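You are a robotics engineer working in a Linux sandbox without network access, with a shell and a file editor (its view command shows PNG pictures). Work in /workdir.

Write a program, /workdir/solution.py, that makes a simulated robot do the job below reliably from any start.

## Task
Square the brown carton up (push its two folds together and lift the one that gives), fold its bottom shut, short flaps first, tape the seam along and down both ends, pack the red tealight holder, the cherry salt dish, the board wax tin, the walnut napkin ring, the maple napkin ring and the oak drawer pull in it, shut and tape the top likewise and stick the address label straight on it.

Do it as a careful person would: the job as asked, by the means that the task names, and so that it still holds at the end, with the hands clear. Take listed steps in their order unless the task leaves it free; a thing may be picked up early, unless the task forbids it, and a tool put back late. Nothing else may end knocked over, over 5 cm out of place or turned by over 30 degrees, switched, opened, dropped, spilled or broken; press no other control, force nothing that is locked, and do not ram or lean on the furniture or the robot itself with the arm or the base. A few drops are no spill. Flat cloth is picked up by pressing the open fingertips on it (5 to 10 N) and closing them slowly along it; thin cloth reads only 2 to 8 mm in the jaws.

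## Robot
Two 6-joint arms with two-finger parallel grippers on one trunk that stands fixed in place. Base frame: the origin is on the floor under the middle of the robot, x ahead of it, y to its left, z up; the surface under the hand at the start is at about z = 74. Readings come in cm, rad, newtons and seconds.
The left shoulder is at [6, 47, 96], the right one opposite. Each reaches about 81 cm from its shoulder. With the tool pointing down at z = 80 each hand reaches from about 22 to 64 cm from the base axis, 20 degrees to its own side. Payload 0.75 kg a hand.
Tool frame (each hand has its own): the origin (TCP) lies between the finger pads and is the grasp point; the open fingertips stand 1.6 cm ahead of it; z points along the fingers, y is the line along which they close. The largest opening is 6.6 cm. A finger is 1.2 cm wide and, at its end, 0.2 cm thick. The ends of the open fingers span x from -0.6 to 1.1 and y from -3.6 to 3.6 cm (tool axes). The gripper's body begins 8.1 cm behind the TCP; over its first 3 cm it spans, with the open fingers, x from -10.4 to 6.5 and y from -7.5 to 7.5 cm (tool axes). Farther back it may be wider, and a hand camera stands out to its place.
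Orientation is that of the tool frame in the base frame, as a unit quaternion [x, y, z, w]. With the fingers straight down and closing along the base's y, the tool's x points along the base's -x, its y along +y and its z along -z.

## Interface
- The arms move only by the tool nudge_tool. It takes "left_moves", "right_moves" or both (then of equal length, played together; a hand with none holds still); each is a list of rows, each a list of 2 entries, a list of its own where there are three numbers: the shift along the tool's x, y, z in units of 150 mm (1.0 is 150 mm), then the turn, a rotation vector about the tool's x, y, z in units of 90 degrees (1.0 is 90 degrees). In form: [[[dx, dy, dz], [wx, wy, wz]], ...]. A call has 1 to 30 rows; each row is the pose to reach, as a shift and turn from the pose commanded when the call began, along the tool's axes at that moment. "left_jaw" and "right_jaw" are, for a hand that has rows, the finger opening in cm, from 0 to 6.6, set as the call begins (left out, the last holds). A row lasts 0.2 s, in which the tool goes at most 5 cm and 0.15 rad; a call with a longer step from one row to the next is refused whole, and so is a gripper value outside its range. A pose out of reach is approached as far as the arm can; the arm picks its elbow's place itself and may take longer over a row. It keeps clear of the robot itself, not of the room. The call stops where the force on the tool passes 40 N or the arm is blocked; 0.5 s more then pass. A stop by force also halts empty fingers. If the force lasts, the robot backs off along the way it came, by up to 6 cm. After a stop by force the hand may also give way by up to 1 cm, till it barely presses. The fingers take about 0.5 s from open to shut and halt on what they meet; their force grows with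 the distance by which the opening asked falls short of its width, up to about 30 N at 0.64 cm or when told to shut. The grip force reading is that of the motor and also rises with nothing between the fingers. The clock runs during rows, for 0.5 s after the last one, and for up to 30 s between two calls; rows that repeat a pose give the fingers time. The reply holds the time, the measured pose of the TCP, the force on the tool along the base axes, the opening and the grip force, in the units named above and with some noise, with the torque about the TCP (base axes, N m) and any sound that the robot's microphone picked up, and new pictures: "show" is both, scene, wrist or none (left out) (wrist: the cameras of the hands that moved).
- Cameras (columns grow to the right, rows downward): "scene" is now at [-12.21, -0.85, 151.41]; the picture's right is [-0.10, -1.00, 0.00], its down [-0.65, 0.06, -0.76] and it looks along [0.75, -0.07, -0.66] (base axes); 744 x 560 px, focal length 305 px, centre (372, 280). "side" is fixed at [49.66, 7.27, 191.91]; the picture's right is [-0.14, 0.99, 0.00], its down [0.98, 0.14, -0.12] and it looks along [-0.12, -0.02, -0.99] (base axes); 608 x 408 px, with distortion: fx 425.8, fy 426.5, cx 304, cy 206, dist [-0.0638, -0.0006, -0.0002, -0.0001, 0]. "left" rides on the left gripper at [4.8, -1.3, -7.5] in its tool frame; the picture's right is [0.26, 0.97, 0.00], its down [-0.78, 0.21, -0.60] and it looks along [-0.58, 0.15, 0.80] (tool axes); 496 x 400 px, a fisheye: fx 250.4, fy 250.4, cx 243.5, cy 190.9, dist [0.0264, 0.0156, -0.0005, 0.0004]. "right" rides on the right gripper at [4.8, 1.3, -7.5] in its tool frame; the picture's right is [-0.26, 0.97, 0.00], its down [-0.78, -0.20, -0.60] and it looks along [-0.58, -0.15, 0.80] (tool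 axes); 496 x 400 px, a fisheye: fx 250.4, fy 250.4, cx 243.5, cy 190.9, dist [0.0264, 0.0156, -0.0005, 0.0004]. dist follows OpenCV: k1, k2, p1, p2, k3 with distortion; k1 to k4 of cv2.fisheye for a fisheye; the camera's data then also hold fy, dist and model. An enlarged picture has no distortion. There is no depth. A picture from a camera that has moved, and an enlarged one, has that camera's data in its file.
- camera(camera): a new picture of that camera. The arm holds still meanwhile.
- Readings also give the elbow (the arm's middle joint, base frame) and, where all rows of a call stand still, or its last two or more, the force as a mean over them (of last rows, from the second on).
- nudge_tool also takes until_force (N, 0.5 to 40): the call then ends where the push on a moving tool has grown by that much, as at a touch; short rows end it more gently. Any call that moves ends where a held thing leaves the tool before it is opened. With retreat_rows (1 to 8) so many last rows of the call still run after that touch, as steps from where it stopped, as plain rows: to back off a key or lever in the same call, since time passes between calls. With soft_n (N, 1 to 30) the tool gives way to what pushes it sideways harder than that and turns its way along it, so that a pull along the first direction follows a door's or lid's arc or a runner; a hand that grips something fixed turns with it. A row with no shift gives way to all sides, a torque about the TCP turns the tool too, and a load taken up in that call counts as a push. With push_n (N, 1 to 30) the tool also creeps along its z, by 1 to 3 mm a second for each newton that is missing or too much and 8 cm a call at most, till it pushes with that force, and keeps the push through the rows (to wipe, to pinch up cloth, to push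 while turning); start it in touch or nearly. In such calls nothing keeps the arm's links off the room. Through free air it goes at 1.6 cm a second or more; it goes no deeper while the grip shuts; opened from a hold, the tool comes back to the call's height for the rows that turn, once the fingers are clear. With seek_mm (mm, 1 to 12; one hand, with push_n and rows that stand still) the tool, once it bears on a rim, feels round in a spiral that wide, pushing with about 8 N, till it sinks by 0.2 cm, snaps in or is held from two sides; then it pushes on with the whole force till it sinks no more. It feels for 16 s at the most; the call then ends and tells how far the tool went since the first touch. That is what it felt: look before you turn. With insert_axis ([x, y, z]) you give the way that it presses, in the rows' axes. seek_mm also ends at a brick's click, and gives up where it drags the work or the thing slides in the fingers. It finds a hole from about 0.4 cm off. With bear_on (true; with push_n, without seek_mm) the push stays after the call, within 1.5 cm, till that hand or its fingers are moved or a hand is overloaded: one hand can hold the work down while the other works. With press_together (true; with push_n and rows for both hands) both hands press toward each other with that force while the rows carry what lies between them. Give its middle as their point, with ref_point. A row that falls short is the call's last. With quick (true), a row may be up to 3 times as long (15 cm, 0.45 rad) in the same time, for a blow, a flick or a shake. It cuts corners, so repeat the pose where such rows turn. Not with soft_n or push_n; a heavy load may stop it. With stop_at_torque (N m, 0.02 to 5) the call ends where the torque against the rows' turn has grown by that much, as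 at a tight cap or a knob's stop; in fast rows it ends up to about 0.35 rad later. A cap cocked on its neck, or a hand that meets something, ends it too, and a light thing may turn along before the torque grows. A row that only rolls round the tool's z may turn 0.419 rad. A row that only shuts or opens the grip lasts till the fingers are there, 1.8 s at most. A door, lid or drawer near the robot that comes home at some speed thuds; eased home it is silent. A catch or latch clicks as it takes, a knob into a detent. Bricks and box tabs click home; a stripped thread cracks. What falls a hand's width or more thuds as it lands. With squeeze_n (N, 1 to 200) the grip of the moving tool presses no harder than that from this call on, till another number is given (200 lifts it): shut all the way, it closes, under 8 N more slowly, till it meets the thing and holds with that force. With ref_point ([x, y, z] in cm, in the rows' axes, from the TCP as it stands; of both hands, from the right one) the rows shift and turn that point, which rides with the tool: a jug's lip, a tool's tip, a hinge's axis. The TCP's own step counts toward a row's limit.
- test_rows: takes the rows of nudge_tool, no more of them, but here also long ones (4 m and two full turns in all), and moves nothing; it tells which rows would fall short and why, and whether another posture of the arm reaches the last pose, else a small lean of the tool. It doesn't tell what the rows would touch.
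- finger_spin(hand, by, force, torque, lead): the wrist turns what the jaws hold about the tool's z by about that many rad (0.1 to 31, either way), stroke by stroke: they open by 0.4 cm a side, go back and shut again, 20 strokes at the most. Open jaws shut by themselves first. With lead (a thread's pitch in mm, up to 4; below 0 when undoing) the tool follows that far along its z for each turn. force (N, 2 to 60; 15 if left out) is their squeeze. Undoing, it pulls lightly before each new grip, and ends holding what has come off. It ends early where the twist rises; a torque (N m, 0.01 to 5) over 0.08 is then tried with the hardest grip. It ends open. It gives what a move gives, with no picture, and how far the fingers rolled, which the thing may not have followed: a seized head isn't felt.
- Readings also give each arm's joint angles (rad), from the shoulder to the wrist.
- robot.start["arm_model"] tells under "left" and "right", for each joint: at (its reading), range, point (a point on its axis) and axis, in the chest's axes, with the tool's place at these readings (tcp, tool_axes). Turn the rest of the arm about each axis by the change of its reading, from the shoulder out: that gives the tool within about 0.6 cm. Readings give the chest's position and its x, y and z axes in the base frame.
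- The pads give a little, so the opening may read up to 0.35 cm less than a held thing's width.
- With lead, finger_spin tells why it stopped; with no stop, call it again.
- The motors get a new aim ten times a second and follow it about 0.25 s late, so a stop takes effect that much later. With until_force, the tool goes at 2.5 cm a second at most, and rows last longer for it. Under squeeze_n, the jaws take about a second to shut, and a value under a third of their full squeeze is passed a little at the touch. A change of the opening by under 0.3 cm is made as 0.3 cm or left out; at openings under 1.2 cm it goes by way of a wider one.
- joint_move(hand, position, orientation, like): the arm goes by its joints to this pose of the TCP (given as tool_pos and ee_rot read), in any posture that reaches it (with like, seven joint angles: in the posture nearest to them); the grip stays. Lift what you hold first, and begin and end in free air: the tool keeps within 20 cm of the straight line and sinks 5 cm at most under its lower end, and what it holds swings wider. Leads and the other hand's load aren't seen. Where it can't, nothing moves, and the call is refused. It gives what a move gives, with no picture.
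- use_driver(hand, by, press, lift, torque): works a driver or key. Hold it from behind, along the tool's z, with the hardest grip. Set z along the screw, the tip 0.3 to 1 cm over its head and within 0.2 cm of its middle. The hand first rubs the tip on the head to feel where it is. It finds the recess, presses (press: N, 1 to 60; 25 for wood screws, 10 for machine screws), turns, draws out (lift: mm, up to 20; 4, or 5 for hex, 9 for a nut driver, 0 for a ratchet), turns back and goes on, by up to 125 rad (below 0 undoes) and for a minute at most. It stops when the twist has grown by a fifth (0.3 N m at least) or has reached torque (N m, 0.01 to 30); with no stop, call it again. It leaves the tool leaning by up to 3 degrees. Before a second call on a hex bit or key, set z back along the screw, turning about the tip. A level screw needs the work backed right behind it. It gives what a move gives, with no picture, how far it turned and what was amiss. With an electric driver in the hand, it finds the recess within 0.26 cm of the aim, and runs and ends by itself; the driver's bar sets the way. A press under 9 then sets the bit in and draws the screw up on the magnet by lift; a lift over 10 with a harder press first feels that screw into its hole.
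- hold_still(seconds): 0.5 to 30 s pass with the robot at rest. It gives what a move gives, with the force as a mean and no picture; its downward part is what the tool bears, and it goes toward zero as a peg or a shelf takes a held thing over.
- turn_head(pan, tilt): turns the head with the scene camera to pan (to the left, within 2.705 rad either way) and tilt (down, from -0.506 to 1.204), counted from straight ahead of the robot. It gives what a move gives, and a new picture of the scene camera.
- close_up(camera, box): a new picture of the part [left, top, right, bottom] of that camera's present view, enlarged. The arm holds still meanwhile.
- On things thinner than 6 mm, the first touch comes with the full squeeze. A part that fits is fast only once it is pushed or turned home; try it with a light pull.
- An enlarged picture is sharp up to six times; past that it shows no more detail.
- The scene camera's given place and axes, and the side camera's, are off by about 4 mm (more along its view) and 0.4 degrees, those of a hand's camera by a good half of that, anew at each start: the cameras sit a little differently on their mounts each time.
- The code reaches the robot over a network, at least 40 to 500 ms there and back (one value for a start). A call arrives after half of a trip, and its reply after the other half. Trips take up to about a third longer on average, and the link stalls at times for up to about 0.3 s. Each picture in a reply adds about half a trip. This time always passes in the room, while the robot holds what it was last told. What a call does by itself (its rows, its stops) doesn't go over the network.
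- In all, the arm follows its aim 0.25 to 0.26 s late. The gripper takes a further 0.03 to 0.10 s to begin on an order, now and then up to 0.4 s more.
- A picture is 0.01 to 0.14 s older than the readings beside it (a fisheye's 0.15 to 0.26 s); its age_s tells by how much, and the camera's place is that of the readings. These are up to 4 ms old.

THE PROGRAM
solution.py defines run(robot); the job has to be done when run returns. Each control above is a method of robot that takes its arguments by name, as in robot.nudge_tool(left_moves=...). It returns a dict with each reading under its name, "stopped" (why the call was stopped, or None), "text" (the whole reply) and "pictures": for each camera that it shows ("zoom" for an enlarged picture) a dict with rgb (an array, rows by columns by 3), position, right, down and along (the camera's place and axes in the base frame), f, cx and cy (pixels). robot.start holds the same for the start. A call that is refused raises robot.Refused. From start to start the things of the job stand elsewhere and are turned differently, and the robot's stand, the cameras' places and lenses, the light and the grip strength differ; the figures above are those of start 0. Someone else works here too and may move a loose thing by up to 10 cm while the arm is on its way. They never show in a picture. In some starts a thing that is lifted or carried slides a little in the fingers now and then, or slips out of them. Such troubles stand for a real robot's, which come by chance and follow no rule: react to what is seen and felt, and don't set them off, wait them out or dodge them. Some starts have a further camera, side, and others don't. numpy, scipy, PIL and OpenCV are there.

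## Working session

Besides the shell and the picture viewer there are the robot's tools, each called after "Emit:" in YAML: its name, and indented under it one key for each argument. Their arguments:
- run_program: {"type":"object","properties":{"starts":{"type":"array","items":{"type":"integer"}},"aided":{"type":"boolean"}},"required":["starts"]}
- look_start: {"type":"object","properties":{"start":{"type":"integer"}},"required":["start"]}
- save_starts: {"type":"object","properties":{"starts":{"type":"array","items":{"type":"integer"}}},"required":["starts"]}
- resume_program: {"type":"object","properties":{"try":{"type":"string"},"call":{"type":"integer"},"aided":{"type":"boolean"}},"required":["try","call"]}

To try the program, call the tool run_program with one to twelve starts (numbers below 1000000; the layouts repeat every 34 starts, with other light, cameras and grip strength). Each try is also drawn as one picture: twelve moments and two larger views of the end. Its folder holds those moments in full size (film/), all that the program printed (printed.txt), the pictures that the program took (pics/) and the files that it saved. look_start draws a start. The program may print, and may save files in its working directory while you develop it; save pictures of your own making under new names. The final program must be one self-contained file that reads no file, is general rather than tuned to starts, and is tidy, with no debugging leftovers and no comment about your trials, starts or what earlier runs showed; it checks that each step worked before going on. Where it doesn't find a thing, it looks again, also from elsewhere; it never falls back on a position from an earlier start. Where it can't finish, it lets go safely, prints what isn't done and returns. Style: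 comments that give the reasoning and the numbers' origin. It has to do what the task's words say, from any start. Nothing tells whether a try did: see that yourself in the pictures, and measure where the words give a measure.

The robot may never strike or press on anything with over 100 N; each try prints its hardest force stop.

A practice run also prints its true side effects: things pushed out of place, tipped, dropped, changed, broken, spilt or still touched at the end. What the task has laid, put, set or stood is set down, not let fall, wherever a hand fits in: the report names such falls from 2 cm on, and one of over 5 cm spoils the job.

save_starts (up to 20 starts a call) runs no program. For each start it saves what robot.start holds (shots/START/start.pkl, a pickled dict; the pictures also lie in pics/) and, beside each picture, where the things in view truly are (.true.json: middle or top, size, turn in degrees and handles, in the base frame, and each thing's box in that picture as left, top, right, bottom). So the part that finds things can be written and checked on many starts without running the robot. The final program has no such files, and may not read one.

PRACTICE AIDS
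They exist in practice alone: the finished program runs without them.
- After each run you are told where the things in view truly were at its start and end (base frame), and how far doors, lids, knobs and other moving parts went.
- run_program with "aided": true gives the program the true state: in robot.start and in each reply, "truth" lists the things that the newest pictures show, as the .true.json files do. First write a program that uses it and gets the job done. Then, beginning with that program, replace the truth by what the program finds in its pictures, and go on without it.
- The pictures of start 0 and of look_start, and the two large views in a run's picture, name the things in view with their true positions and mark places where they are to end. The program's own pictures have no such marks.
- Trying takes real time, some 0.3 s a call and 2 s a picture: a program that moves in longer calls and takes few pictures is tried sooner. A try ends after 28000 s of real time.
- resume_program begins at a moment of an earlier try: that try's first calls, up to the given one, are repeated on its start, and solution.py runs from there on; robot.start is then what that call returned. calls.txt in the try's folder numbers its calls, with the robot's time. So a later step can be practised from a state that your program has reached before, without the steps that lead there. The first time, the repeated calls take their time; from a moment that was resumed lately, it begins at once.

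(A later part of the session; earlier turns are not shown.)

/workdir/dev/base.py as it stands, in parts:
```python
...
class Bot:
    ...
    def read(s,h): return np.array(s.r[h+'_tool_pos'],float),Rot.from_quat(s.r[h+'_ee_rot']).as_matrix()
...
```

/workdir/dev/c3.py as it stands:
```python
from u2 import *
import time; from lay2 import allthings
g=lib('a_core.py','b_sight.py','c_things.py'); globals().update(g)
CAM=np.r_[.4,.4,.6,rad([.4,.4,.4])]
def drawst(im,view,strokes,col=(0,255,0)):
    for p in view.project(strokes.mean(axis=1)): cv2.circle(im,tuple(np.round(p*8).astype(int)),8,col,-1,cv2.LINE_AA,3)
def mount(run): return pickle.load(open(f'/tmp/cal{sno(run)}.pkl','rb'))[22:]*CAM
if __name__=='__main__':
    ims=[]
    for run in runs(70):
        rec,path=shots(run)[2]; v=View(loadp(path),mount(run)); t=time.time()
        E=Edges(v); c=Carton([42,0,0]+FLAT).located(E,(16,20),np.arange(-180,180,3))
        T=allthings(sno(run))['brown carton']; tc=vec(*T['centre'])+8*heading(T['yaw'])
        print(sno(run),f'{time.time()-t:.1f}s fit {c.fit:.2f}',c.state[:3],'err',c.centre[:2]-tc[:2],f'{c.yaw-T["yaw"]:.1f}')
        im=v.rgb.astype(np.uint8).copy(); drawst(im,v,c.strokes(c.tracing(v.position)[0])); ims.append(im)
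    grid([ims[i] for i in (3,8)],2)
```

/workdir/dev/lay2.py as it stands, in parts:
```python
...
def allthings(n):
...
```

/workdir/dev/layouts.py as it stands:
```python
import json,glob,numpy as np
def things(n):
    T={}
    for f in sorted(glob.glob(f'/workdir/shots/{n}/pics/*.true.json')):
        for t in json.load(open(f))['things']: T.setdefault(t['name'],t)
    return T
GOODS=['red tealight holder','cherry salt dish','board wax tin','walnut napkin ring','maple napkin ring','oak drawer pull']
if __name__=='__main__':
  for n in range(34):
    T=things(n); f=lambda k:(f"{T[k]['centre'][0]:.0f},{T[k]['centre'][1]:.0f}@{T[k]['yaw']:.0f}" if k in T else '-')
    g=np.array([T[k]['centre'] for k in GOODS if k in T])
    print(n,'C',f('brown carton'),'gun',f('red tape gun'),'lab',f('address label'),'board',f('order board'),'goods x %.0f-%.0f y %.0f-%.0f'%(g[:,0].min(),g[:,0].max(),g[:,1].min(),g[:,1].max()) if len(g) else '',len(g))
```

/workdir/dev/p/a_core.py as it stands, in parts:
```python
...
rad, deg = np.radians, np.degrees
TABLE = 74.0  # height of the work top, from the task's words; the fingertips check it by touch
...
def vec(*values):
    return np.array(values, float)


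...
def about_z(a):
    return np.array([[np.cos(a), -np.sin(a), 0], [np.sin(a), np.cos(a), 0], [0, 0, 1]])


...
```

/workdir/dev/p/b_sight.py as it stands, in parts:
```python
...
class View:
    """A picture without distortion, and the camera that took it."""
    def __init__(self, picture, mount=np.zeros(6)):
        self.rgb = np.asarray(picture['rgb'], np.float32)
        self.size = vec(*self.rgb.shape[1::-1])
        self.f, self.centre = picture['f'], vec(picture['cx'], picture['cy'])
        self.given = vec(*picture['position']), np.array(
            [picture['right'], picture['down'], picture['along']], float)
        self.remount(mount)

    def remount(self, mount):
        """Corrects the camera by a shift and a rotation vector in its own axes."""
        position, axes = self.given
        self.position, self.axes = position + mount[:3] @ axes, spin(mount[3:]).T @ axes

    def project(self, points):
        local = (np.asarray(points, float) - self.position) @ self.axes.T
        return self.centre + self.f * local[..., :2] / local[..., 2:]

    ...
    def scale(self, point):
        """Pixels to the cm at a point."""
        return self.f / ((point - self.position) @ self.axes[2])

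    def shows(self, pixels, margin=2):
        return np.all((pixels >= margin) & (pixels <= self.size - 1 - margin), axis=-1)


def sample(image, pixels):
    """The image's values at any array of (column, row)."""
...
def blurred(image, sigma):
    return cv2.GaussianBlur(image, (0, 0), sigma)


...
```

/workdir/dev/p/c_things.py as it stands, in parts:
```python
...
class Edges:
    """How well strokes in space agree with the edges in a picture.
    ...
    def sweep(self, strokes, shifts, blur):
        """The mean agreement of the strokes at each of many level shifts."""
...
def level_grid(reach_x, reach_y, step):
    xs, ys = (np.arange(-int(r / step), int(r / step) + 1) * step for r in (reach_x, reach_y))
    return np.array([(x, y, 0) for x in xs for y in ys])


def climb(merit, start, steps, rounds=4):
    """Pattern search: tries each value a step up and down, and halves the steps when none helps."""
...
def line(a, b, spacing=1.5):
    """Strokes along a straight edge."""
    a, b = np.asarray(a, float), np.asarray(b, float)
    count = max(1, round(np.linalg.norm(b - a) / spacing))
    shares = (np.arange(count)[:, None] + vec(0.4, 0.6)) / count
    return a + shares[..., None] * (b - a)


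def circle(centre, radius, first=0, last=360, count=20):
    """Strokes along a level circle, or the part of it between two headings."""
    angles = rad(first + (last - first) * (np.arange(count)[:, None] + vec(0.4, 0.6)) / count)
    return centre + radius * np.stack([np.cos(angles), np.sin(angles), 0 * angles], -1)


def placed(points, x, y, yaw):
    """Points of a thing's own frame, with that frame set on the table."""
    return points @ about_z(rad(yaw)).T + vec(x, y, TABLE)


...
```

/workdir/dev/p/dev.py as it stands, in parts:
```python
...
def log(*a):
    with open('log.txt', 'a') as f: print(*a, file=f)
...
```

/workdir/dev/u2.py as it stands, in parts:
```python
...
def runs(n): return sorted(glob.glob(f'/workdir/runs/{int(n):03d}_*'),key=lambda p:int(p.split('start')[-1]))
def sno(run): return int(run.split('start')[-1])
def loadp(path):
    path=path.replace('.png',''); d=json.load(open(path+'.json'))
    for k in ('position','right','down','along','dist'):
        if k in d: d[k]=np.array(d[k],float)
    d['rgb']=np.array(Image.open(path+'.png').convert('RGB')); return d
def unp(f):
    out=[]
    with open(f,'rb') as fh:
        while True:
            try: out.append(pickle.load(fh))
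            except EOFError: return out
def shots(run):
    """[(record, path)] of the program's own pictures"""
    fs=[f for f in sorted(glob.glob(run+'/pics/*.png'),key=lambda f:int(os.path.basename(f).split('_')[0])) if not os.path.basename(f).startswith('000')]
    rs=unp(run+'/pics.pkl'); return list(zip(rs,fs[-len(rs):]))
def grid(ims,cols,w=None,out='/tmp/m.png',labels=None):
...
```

View /tmp/m.png

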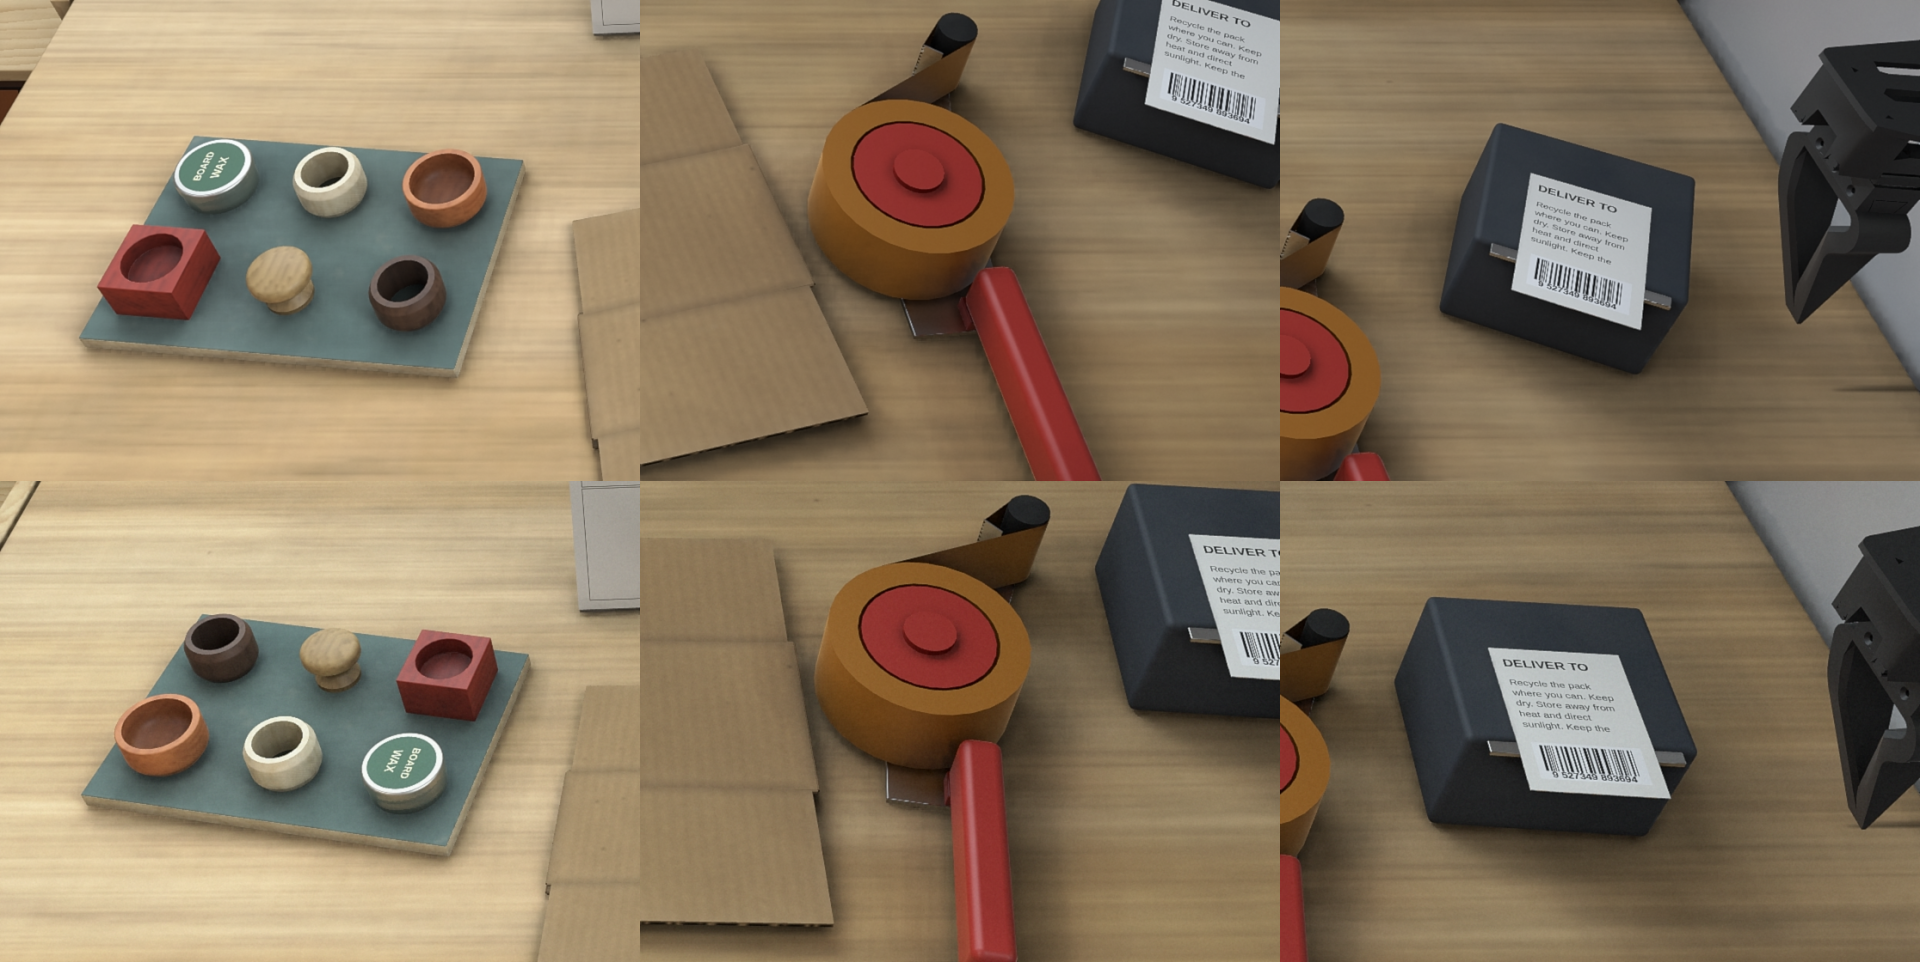

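```bash
cd /workdir/dev; cat >> p/c_things.py <<'E'


# ---------------------------------------------------------------------------------------------
# The other things
# ---------------------------------------------------------------------------------------------

def block(low, high):
    return np.array(list(itertools.product(*zip(low, high))), float)


def lathed(*profile):
    """Points on a turned shape given as (radius, height) pairs."""
    return np.concatenate([circle(z * Z, r, count=24).mean(axis=1) for r, z in profile])


def rectangle(x0, x1, y0, y1, z):
    corners = [(x0, y0, z), (x1, y0, z), (x1, y1, z), (x0, y1, z)]
    return np.concatenate([line(a, b, 1.0) for a, b in zip(corners, corners[1:] + corners[:1])])


def silhouette(view, points):
    """Strokes round the outline of a convex thing."""
    hull = cv2.convexHull(view.project(points).astype(np.float32), returnPoints=False).ravel()
    return np.concatenate([line(points[a], points[b], 0.8) for a, b in zip(hull, np.roll(hull, -1))])


class Thing:
    """A rigid thing on the table, known by its outline, some marks on it and its tint.

    All points are in the thing's own frame, with z from the table. A tint is the log of the
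    colour less that of the table's wood, as (red - green, blue - green, green).
    """

    def __init__(self, name, solid, marks, spots, tint, period=0):
        self.name, self.solid, self.marks, self.spots = name, solid, marks, spots
        self.tint = vec(*tint)
        self.period = period  # the turn after which it looks the same; 0 if it is round
        self.place = None     # x, y, yaw where it was last seen

    def at(self, points):
        return placed(np.asarray(points, float), *self.place)

    def strokes(self, view, place):
        marks = placed(self.marks, *place)
        if self.solid is None:
            return marks
        return np.concatenate([silhouette(view, placed(self.solid, *place)), marks])

    def likeness(self, view, points):
        """How well the tint fits, from 0 to 1. Light and shade count less than hue."""
        off = (sample(view.tints(), view.project(points)) - self.tint) / vec(0.16, 0.16, 0.55)
        return np.exp(-0.5 * np.sum(off ** 2, axis=-1)).mean(axis=-1)

    def find(self, edges, near, reach):
        """Its best place within reach (x, y) of a point, and its merit there, from 0 to 1."""
        view, shifts = edges.view, level_grid(*reach, 0.7)
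        blur = round(0.3 * view.scale(vec(*near[:2], TABLE)))
        leads = []
        for yaw in np.arange(0, self.period, 5) if self.period else [0]:
            place = (*near[:2], yaw)
            likeness = self.likeness(view, placed(self.spots, *place) + shifts[:, None])
            likely = np.argsort(likeness)[-300:]
            scores = edges.sweep(self.strokes(view, place), shifts[likely], blur) * likeness[likely]
            leads += [(scores[i], *(near[:2] + shifts[likely[i], :2]), yaw)
                      for i in np.argsort(scores)[-3:]]
        return max((self.refine(edges, lead[1:]) for lead in sorted(leads)[-3:]), key=lambda f: f[1])

    def refine(self, edges, place):
        for blur, step in ((3, 0.4), (1, 0.1)):
            x, y, yaw = place
            own = (self.strokes(edges.view, place) - vec(x, y, TABLE)) @ about_z(rad(yaw))
            place, _ = climb(lambda at: edges.agreement(placed(own, *at), blur).mean(), place,
                             [step, step, 5 * step * bool(self.period)], 3)
        agreement = edges.agreement(placed(own, *place)).mean()
        return place, agreement * np.sqrt(self.likeness(edges.view, placed(self.spots, *place)))
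E
python3 - <<'E'
s=open('/workdir/dev/p/b_sight.py').read()
s=s.replace('''    def shows(self''','''    def tints(self):
        """Each pixel's tint (see Thing). Most of a picture of the work top is wood or card."""
        if self.tinted is None:
            tone = np.log(blurred(self.rgb, 1.0) + 10)
            tone = np.dstack([tone[..., 0] - tone[..., 1], tone[..., 2] - tone[..., 1], tone[..., 1]])
            wooden = (tone[..., 0] > 0.03) & (tone[..., 0] < 0.3) & (tone[..., 1] < -0.12)
            self.tinted = tone - np.median(tone[wooden] if wooden.any() else tone[0], axis=0)
        return self.tinted

    def shows(self''').replace("        self.remount(mount)\n","        self.tinted = None\n        self.remount(mount)\n",1)
open('/workdir/dev/p/b_sight.py','w').write(s)
E
cat > c4.py <<'E'
from c3 import *
D=[]
for run in runs(70):
    S=shots(run); D.append((allthings(sno(run)),[Edges(View(loadp(S[k][1]),mount(run))) for k in (3,4,5)]))
def tune(name,k,make,p0,steps,period,spots,off=vec(0,0,0),dyaw=0):
    P=[]
    for T,E in D:
        t=T[name]; c=vec(*t['centre'])+about_z(rad(t['yaw']))@off; P.append((c[0],c[1],t['yaw']+dyaw))
    P0=np.array(P); p=np.array(p0,float)
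    for it in range(3):
        th=Thing(name,*make(p),spots,(0,0,0),period); P=[th.refine(E[k],pl)[0] for (T,E),pl in zip(D,P)]
        def merit(p):
            th=Thing(name,*make(p),spots,(0,0,0),period)
            return np.mean([E[k].agreement(th.strokes(E[k].view,pl),2 if it==0 else 1).mean() for (T,E),pl in zip(D,P)])
        p,m=climb(merit,p,steps,3)
    t=np.array([np.median(sample(E[k].view.tints(),E[k].view.project(placed(spots,*pl))),axis=0) for (T,E),pl in zip(D,P)])
    err=np.array(P)-P0; print(name,p,f'{m:.2f}','tint',t.mean(0),t.std(0),'err',err.mean(0),err.std(0)); return err
ring=lambda r,z:circle(z*Z,r,count=10).mean(axis=1)
B=1.2; E={}
E['t']=tune('red tealight holder',0,lambda p:(block((-p[0],-p[0],B),(p[0],p[0],B+3.4)),circle((B+3.4)*Z,p[1])),[2.6,2],[.1,.1],90,ring(2.3,B+3.4))
E['d']=tune('cherry salt dish',0,lambda p:(lathed((p[0],B),(p[1],B+p[2]),(p[3],B+3)),circle((B+3)*Z,p[4])),[2.3,2.8,1.2,2.8,2.35],[.1,.1,.3,.1,.1],0,ring(2.55,B+3))
E['w']=tune('board wax tin',0,lambda p:(lathed((p[0],B),(p[1],B+2.3)),circle((B+2.3)*Z,p[2])),[2.7,2.75,2.25],[.1,.1,.1],0,ring(1.8,B+2.3))
for k in ('walnut','maple'): E[k]=tune(k+' napkin ring',0,lambda p:(lathed((p[0],B),(p[1],B+1),(p[1],B+2),(p[0],B+3)),circle((B+3)*Z,p[2])),[2,2.35,1.6],[.1,.1,.1],0,ring(1.85,B+3))
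E['o']=tune('oak drawer pull',0,lambda p:(lathed((p[0],B+p[1]),(p[2],B+3.3)),np.zeros((0,2,3))),[2.1,2.6,1.5],[.1,.1,.1],0,ring(1,B+3.4))
print(np.array([e[:,:2]-np.mean([x[:,:2] for x in E.values()],axis=0) for e in E.values()]).std(axis=1).T, np.array([(e[:,:2]-np.mean([x[:,:2] for x in E.values()],axis=0)).mean(0) for e in E.values()]).T)
tune('order board',0,lambda p:(None,rectangle(-p[0],p[0],-p[1],p[1],B)),[D[0][0]['order board']['size'][0]/2,D[0][0]['order board']['size'][1]/2],[.1,.1],180,np.array([(x,0,B) for x in (-4.3,0,4.3)]))
# gun: origin at the hub, x toward the head, y to the left
tune('red tape gun',1,lambda p:(block((p[0],p[2]-p[3],p[4]),(p[1],p[2]+p[3],p[5])),np.concatenate([circle(5.3*Z,p[6]),circle(5.3*Z,p[7]),circle(vec(p[8],p[9],5.4),1.22,count=10)])),[-17.6,-5.5,-2.5,1.1,1.3,4.5,3.4,5.25,11.4,-5.9],[.2,.2,.1,.1,.1,.1,.1,.1,.2,.2],360,np.r_[ring(2.5,5.3),[(x,-2.5,4.5) for x in (-8,-10,-12,-14)]],off=vec(2.6,0.8,0))
tune('address label',2,lambda p:(None,np.concatenate([rectangle(-p[0],p[0],-p[1],p[1],7.5),line((p[2],-p[3],p[4]),(p[2],p[3],p[4]))])),[5,3.5,9.2,5.5,7.3],[.1,.1,.2,0,0],360,np.array([(x,y,7.5) for x in (-4.5,-1,1.5,4.5) for y in (-3.1,3.1)]),dyaw=90)
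print(D[0][0]['order board'],D[0][0]['label feeder'],D[0][0]['red tape gun'])
E
time python3 c4.py
```

```text
red tealight holder [2.58 2.  ] 0.82 tint [ 0.37  0.17 -0.51] [0.13 0.04 0.23] err [2.64 2.13 2.55] [8.71 6.93 8.7 ]
cherry salt dish [2.12 2.77 0.75 2.77 2.33] 0.78 tint [ 0.17 -0.02 -0.14] [0.05 0.01 0.06] err [-0.01  1.51  0.  ] [0.34 4.9  0.  ]
board wax tin [2.3  2.65 2.3 ] 0.74 tint [-0.36  0.09 -0.25] [0.1  0.02 0.15] err [0.04 2.5  0.  ] [0.28 8.13 0.  ]
walnut napkin ring [2.12 2.43 1.68] 0.77 tint [-0.01  0.16 -0.42] [0.01 0.04 0.2 ] err [0.03 0.18 0.  ] [0.32 0.53 0.  ]
maple napkin ring [2.1  2.45 1.68] 0.80 tint [-0.1   0.14  0.24] [0.03 0.03 0.02] err [ 0.12 -1.08  0.  ] [0.38 3.78 0.  ]
oak drawer pull [2.08 2.65 1.1 ] 0.73 tint [-0.01  0.   -0.06] [0.01 0.02 0.1 ] err [0.97 2.58 0.  ] [2.14 7.88 0.  ]
[[6.88 1.94 1.89 1.76 1.58 0.3 ]
 [2.84 0.81 4.04 3.63 7.86 3.79]] [[ 2.01 -0.65 -0.59 -0.6  -0.51  0.34]
 [ 0.83  0.21  1.19 -1.12 -2.38  1.28]]
order board [ 8.97 12.97] 0.64 tint [-0.06  0.08 -0.34] [0.02 0.02 0.16] err [ 0.02 -0.52  0.15] [0.31 1.92 0.56]
red tape gun [-17.15  -6.2   -2.6    0.95   1.6    4.6    3.75   5.4   10.65  -6.  ] 0.78 tint [ 0.79  0.2  -0.8 ] [0.01 0.   0.04] err [ 1.05  0.11 -0.26] [0.26 0.25 0.18]
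address label [5.08 3.5  9.15 5.5  7.3 ] 0.92 tint [-0.17  0.26  0.56] [0.   0.   0.01] err [-0.02  0.04 -0.31] [0.28 0.25 0.36]
{'name': 'order board', 'centre': [57.7, 39.9, 74.6], 'size': [18.0, 26.0, 1.2], 'yaw': 126.0, 'tilt': 0, 'foot_top_z': [74.0, 75.2]} {'name': 'label feeder', 'centre': [58.3, -46.4, 77.7], 'size': [12.0, 11.8, 7.5], 'yaw': -88.0, 'tilt': 0, 'foot_top_z': [74.0, 81.5]} {'name': 'red tape gun', 'centre': [43.5, -27.6, 76.9], 'size': [30.7, 12.5, 5.8], 'yaw': 5.0, 'tilt': 0, 'foot_top_z': [74.0, 79.8], 'handles': [[34.3, -30.1, 76.9]]}
real	0m8.994s
user	0m8.102s
sys	0m0.847s
```

```bash
cd /workdir/dev; python3 - <<'E'
from u2 import *
from layouts import things
for run in runs(70):
    T0=things(sno(run)); R=unp(run+'/pics.pkl'); last={k:t['centre'] for k,t in T0.items() if 'centre' in t}
    for r in R:
        for k,t in r['truth'].items():
            if 'centre' in t and ('carton ' not in k):
                if k in last and np.linalg.norm(np.subtract(t['centre'],last[k]))>0.25: print(sno(run),'call',r['n'],k,last[k],'->',t['centre'],t['yaw'])
                last[k]=t['centre']
print([ (sno(r),[k for k in ('red tealight holder','cherry salt dish','board wax tin','maple napkin ring','oak drawer pull','order board') if k not in unp(r+'/pics.pkl')[1]['truth']]) for r in runs(70)])
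E
python3 -c "
from u2 import *
grid([shots(r)[3][1] for r in runs(70)],6,300)"
```

```text
[(0, []), (1, ['order board']), (2, []), (3, []), (4, []), (5, []), (6, []), (7, []), (8, []), (9, []), (10, []), (11, [])]
```

View /tmp/m.png

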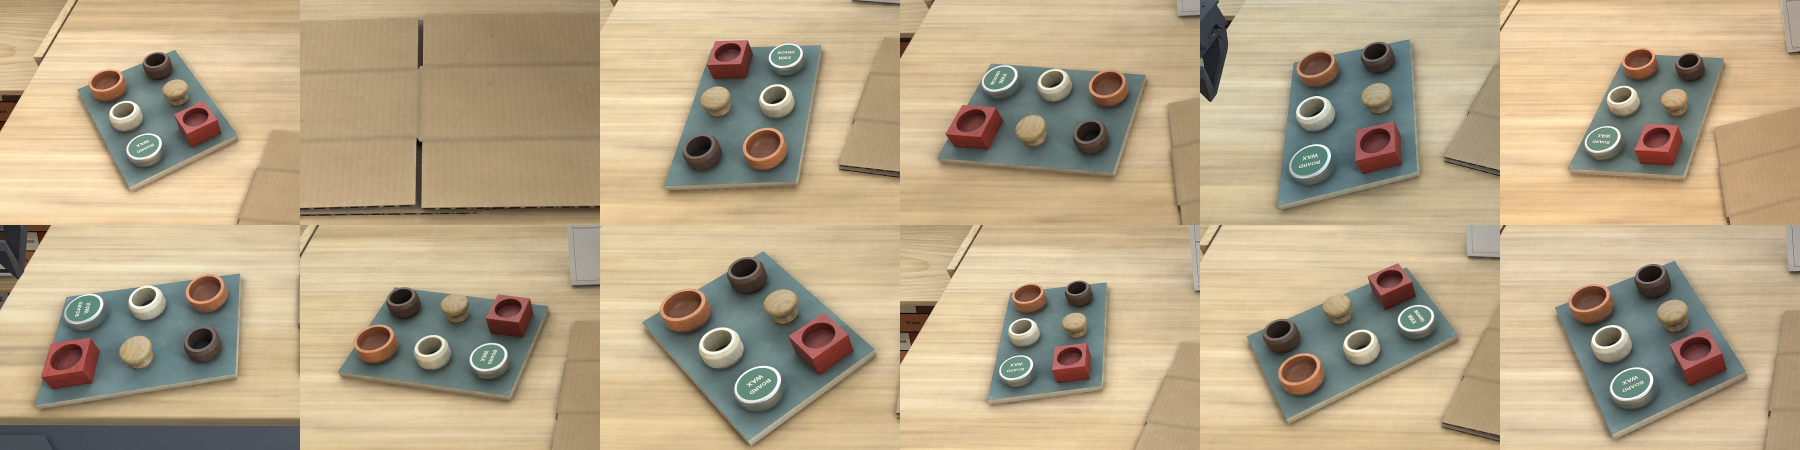

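```bash
cd /workdir/dev; sed -i "s/^for run in runs(70):/for run in [r for r in runs(70) if sno(r)!=1]:/; s/\[-17.6,-5.5,-2.5/[-18.85,-5.5,-2.5/; s/\[.2,.2,.1,.1,.1,.1,.1,.1,.2,.2\]/[0,.2,.1,.1,.1,.1,.1,.1,.2,.2]/; s/off=vec(2.6,0.8,0)/off=vec(3.5,0.9,0)/;s/11.4,-5.9\]/10.65,-6]/;s/4.5,3.4,5.25/4.5,3.75,5.4/;\$d" c4.py; python3 c4.py
```

```text
red tealight holder [2.58 2.  ] 0.89 tint [ 0.4   0.19 -0.58] [0.05 0.01 0.05] err [ 0.01  0.05 -0.07] [0.28 0.26 0.41]
cherry salt dish [2.12 2.77 0.75 2.77 2.33] 0.85 tint [ 0.19 -0.02 -0.16] [0.01 0.01 0.01] err [0.02 0.04 0.  ] [0.33 0.28 0.  ]
board wax tin [2.3  2.65 2.3 ] 0.81 tint [-0.4  0.1 -0.3] [0.02 0.01 0.03] err [0.06 0.05 0.  ] [0.29 0.28 0.  ]
walnut napkin ring [2.12 2.43 1.68] 0.84 tint [-0.01  0.17 -0.48] [0.01 0.01 0.03] err [0.01 0.04 0.  ] [0.33 0.27 0.  ]
maple napkin ring [2.1  2.45 1.68] 0.87 tint [-0.11  0.15  0.24] [0.01 0.02 0.02] err [0.05 0.06 0.  ] [0.31 0.27 0.  ]
oak drawer pull [2.08 2.65 1.3 ] 0.80 tint [-0.   -0.   -0.09] [0.   0.01 0.02] err [0.33 0.2  0.  ] [0.29 0.27 0.  ]
[[0.04 0.04 0.05 0.05 0.04 0.06]
 [0.04 0.04 0.04 0.04 0.04 0.04]] [[-0.07 -0.06 -0.02 -0.07 -0.03  0.25]
 [-0.03 -0.03 -0.03 -0.03 -0.02  0.13]]
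order board [ 8.97 12.97] 0.70 tint [-0.07  0.08 -0.38] [0.01 0.02 0.04] err [-0.02  0.05  0.01] [0.28 0.26 0.35]
red tape gun [-18.85  -6.2   -2.6    0.97   1.7    4.5    3.75   5.4   10.6   -6.  ] 0.79 tint [ 0.79  0.2  -0.8 ] [0.01 0.   0.04] err [ 0.21  0.06 -0.18] [0.24 0.24 0.15]
address label [5.07 3.52 9.15 5.5  7.3 ] 0.92 tint [-0.17  0.26  0.56] [0.   0.   0.01] err [-0.    0.01 -0.35] [0.29 0.25 0.26]
```

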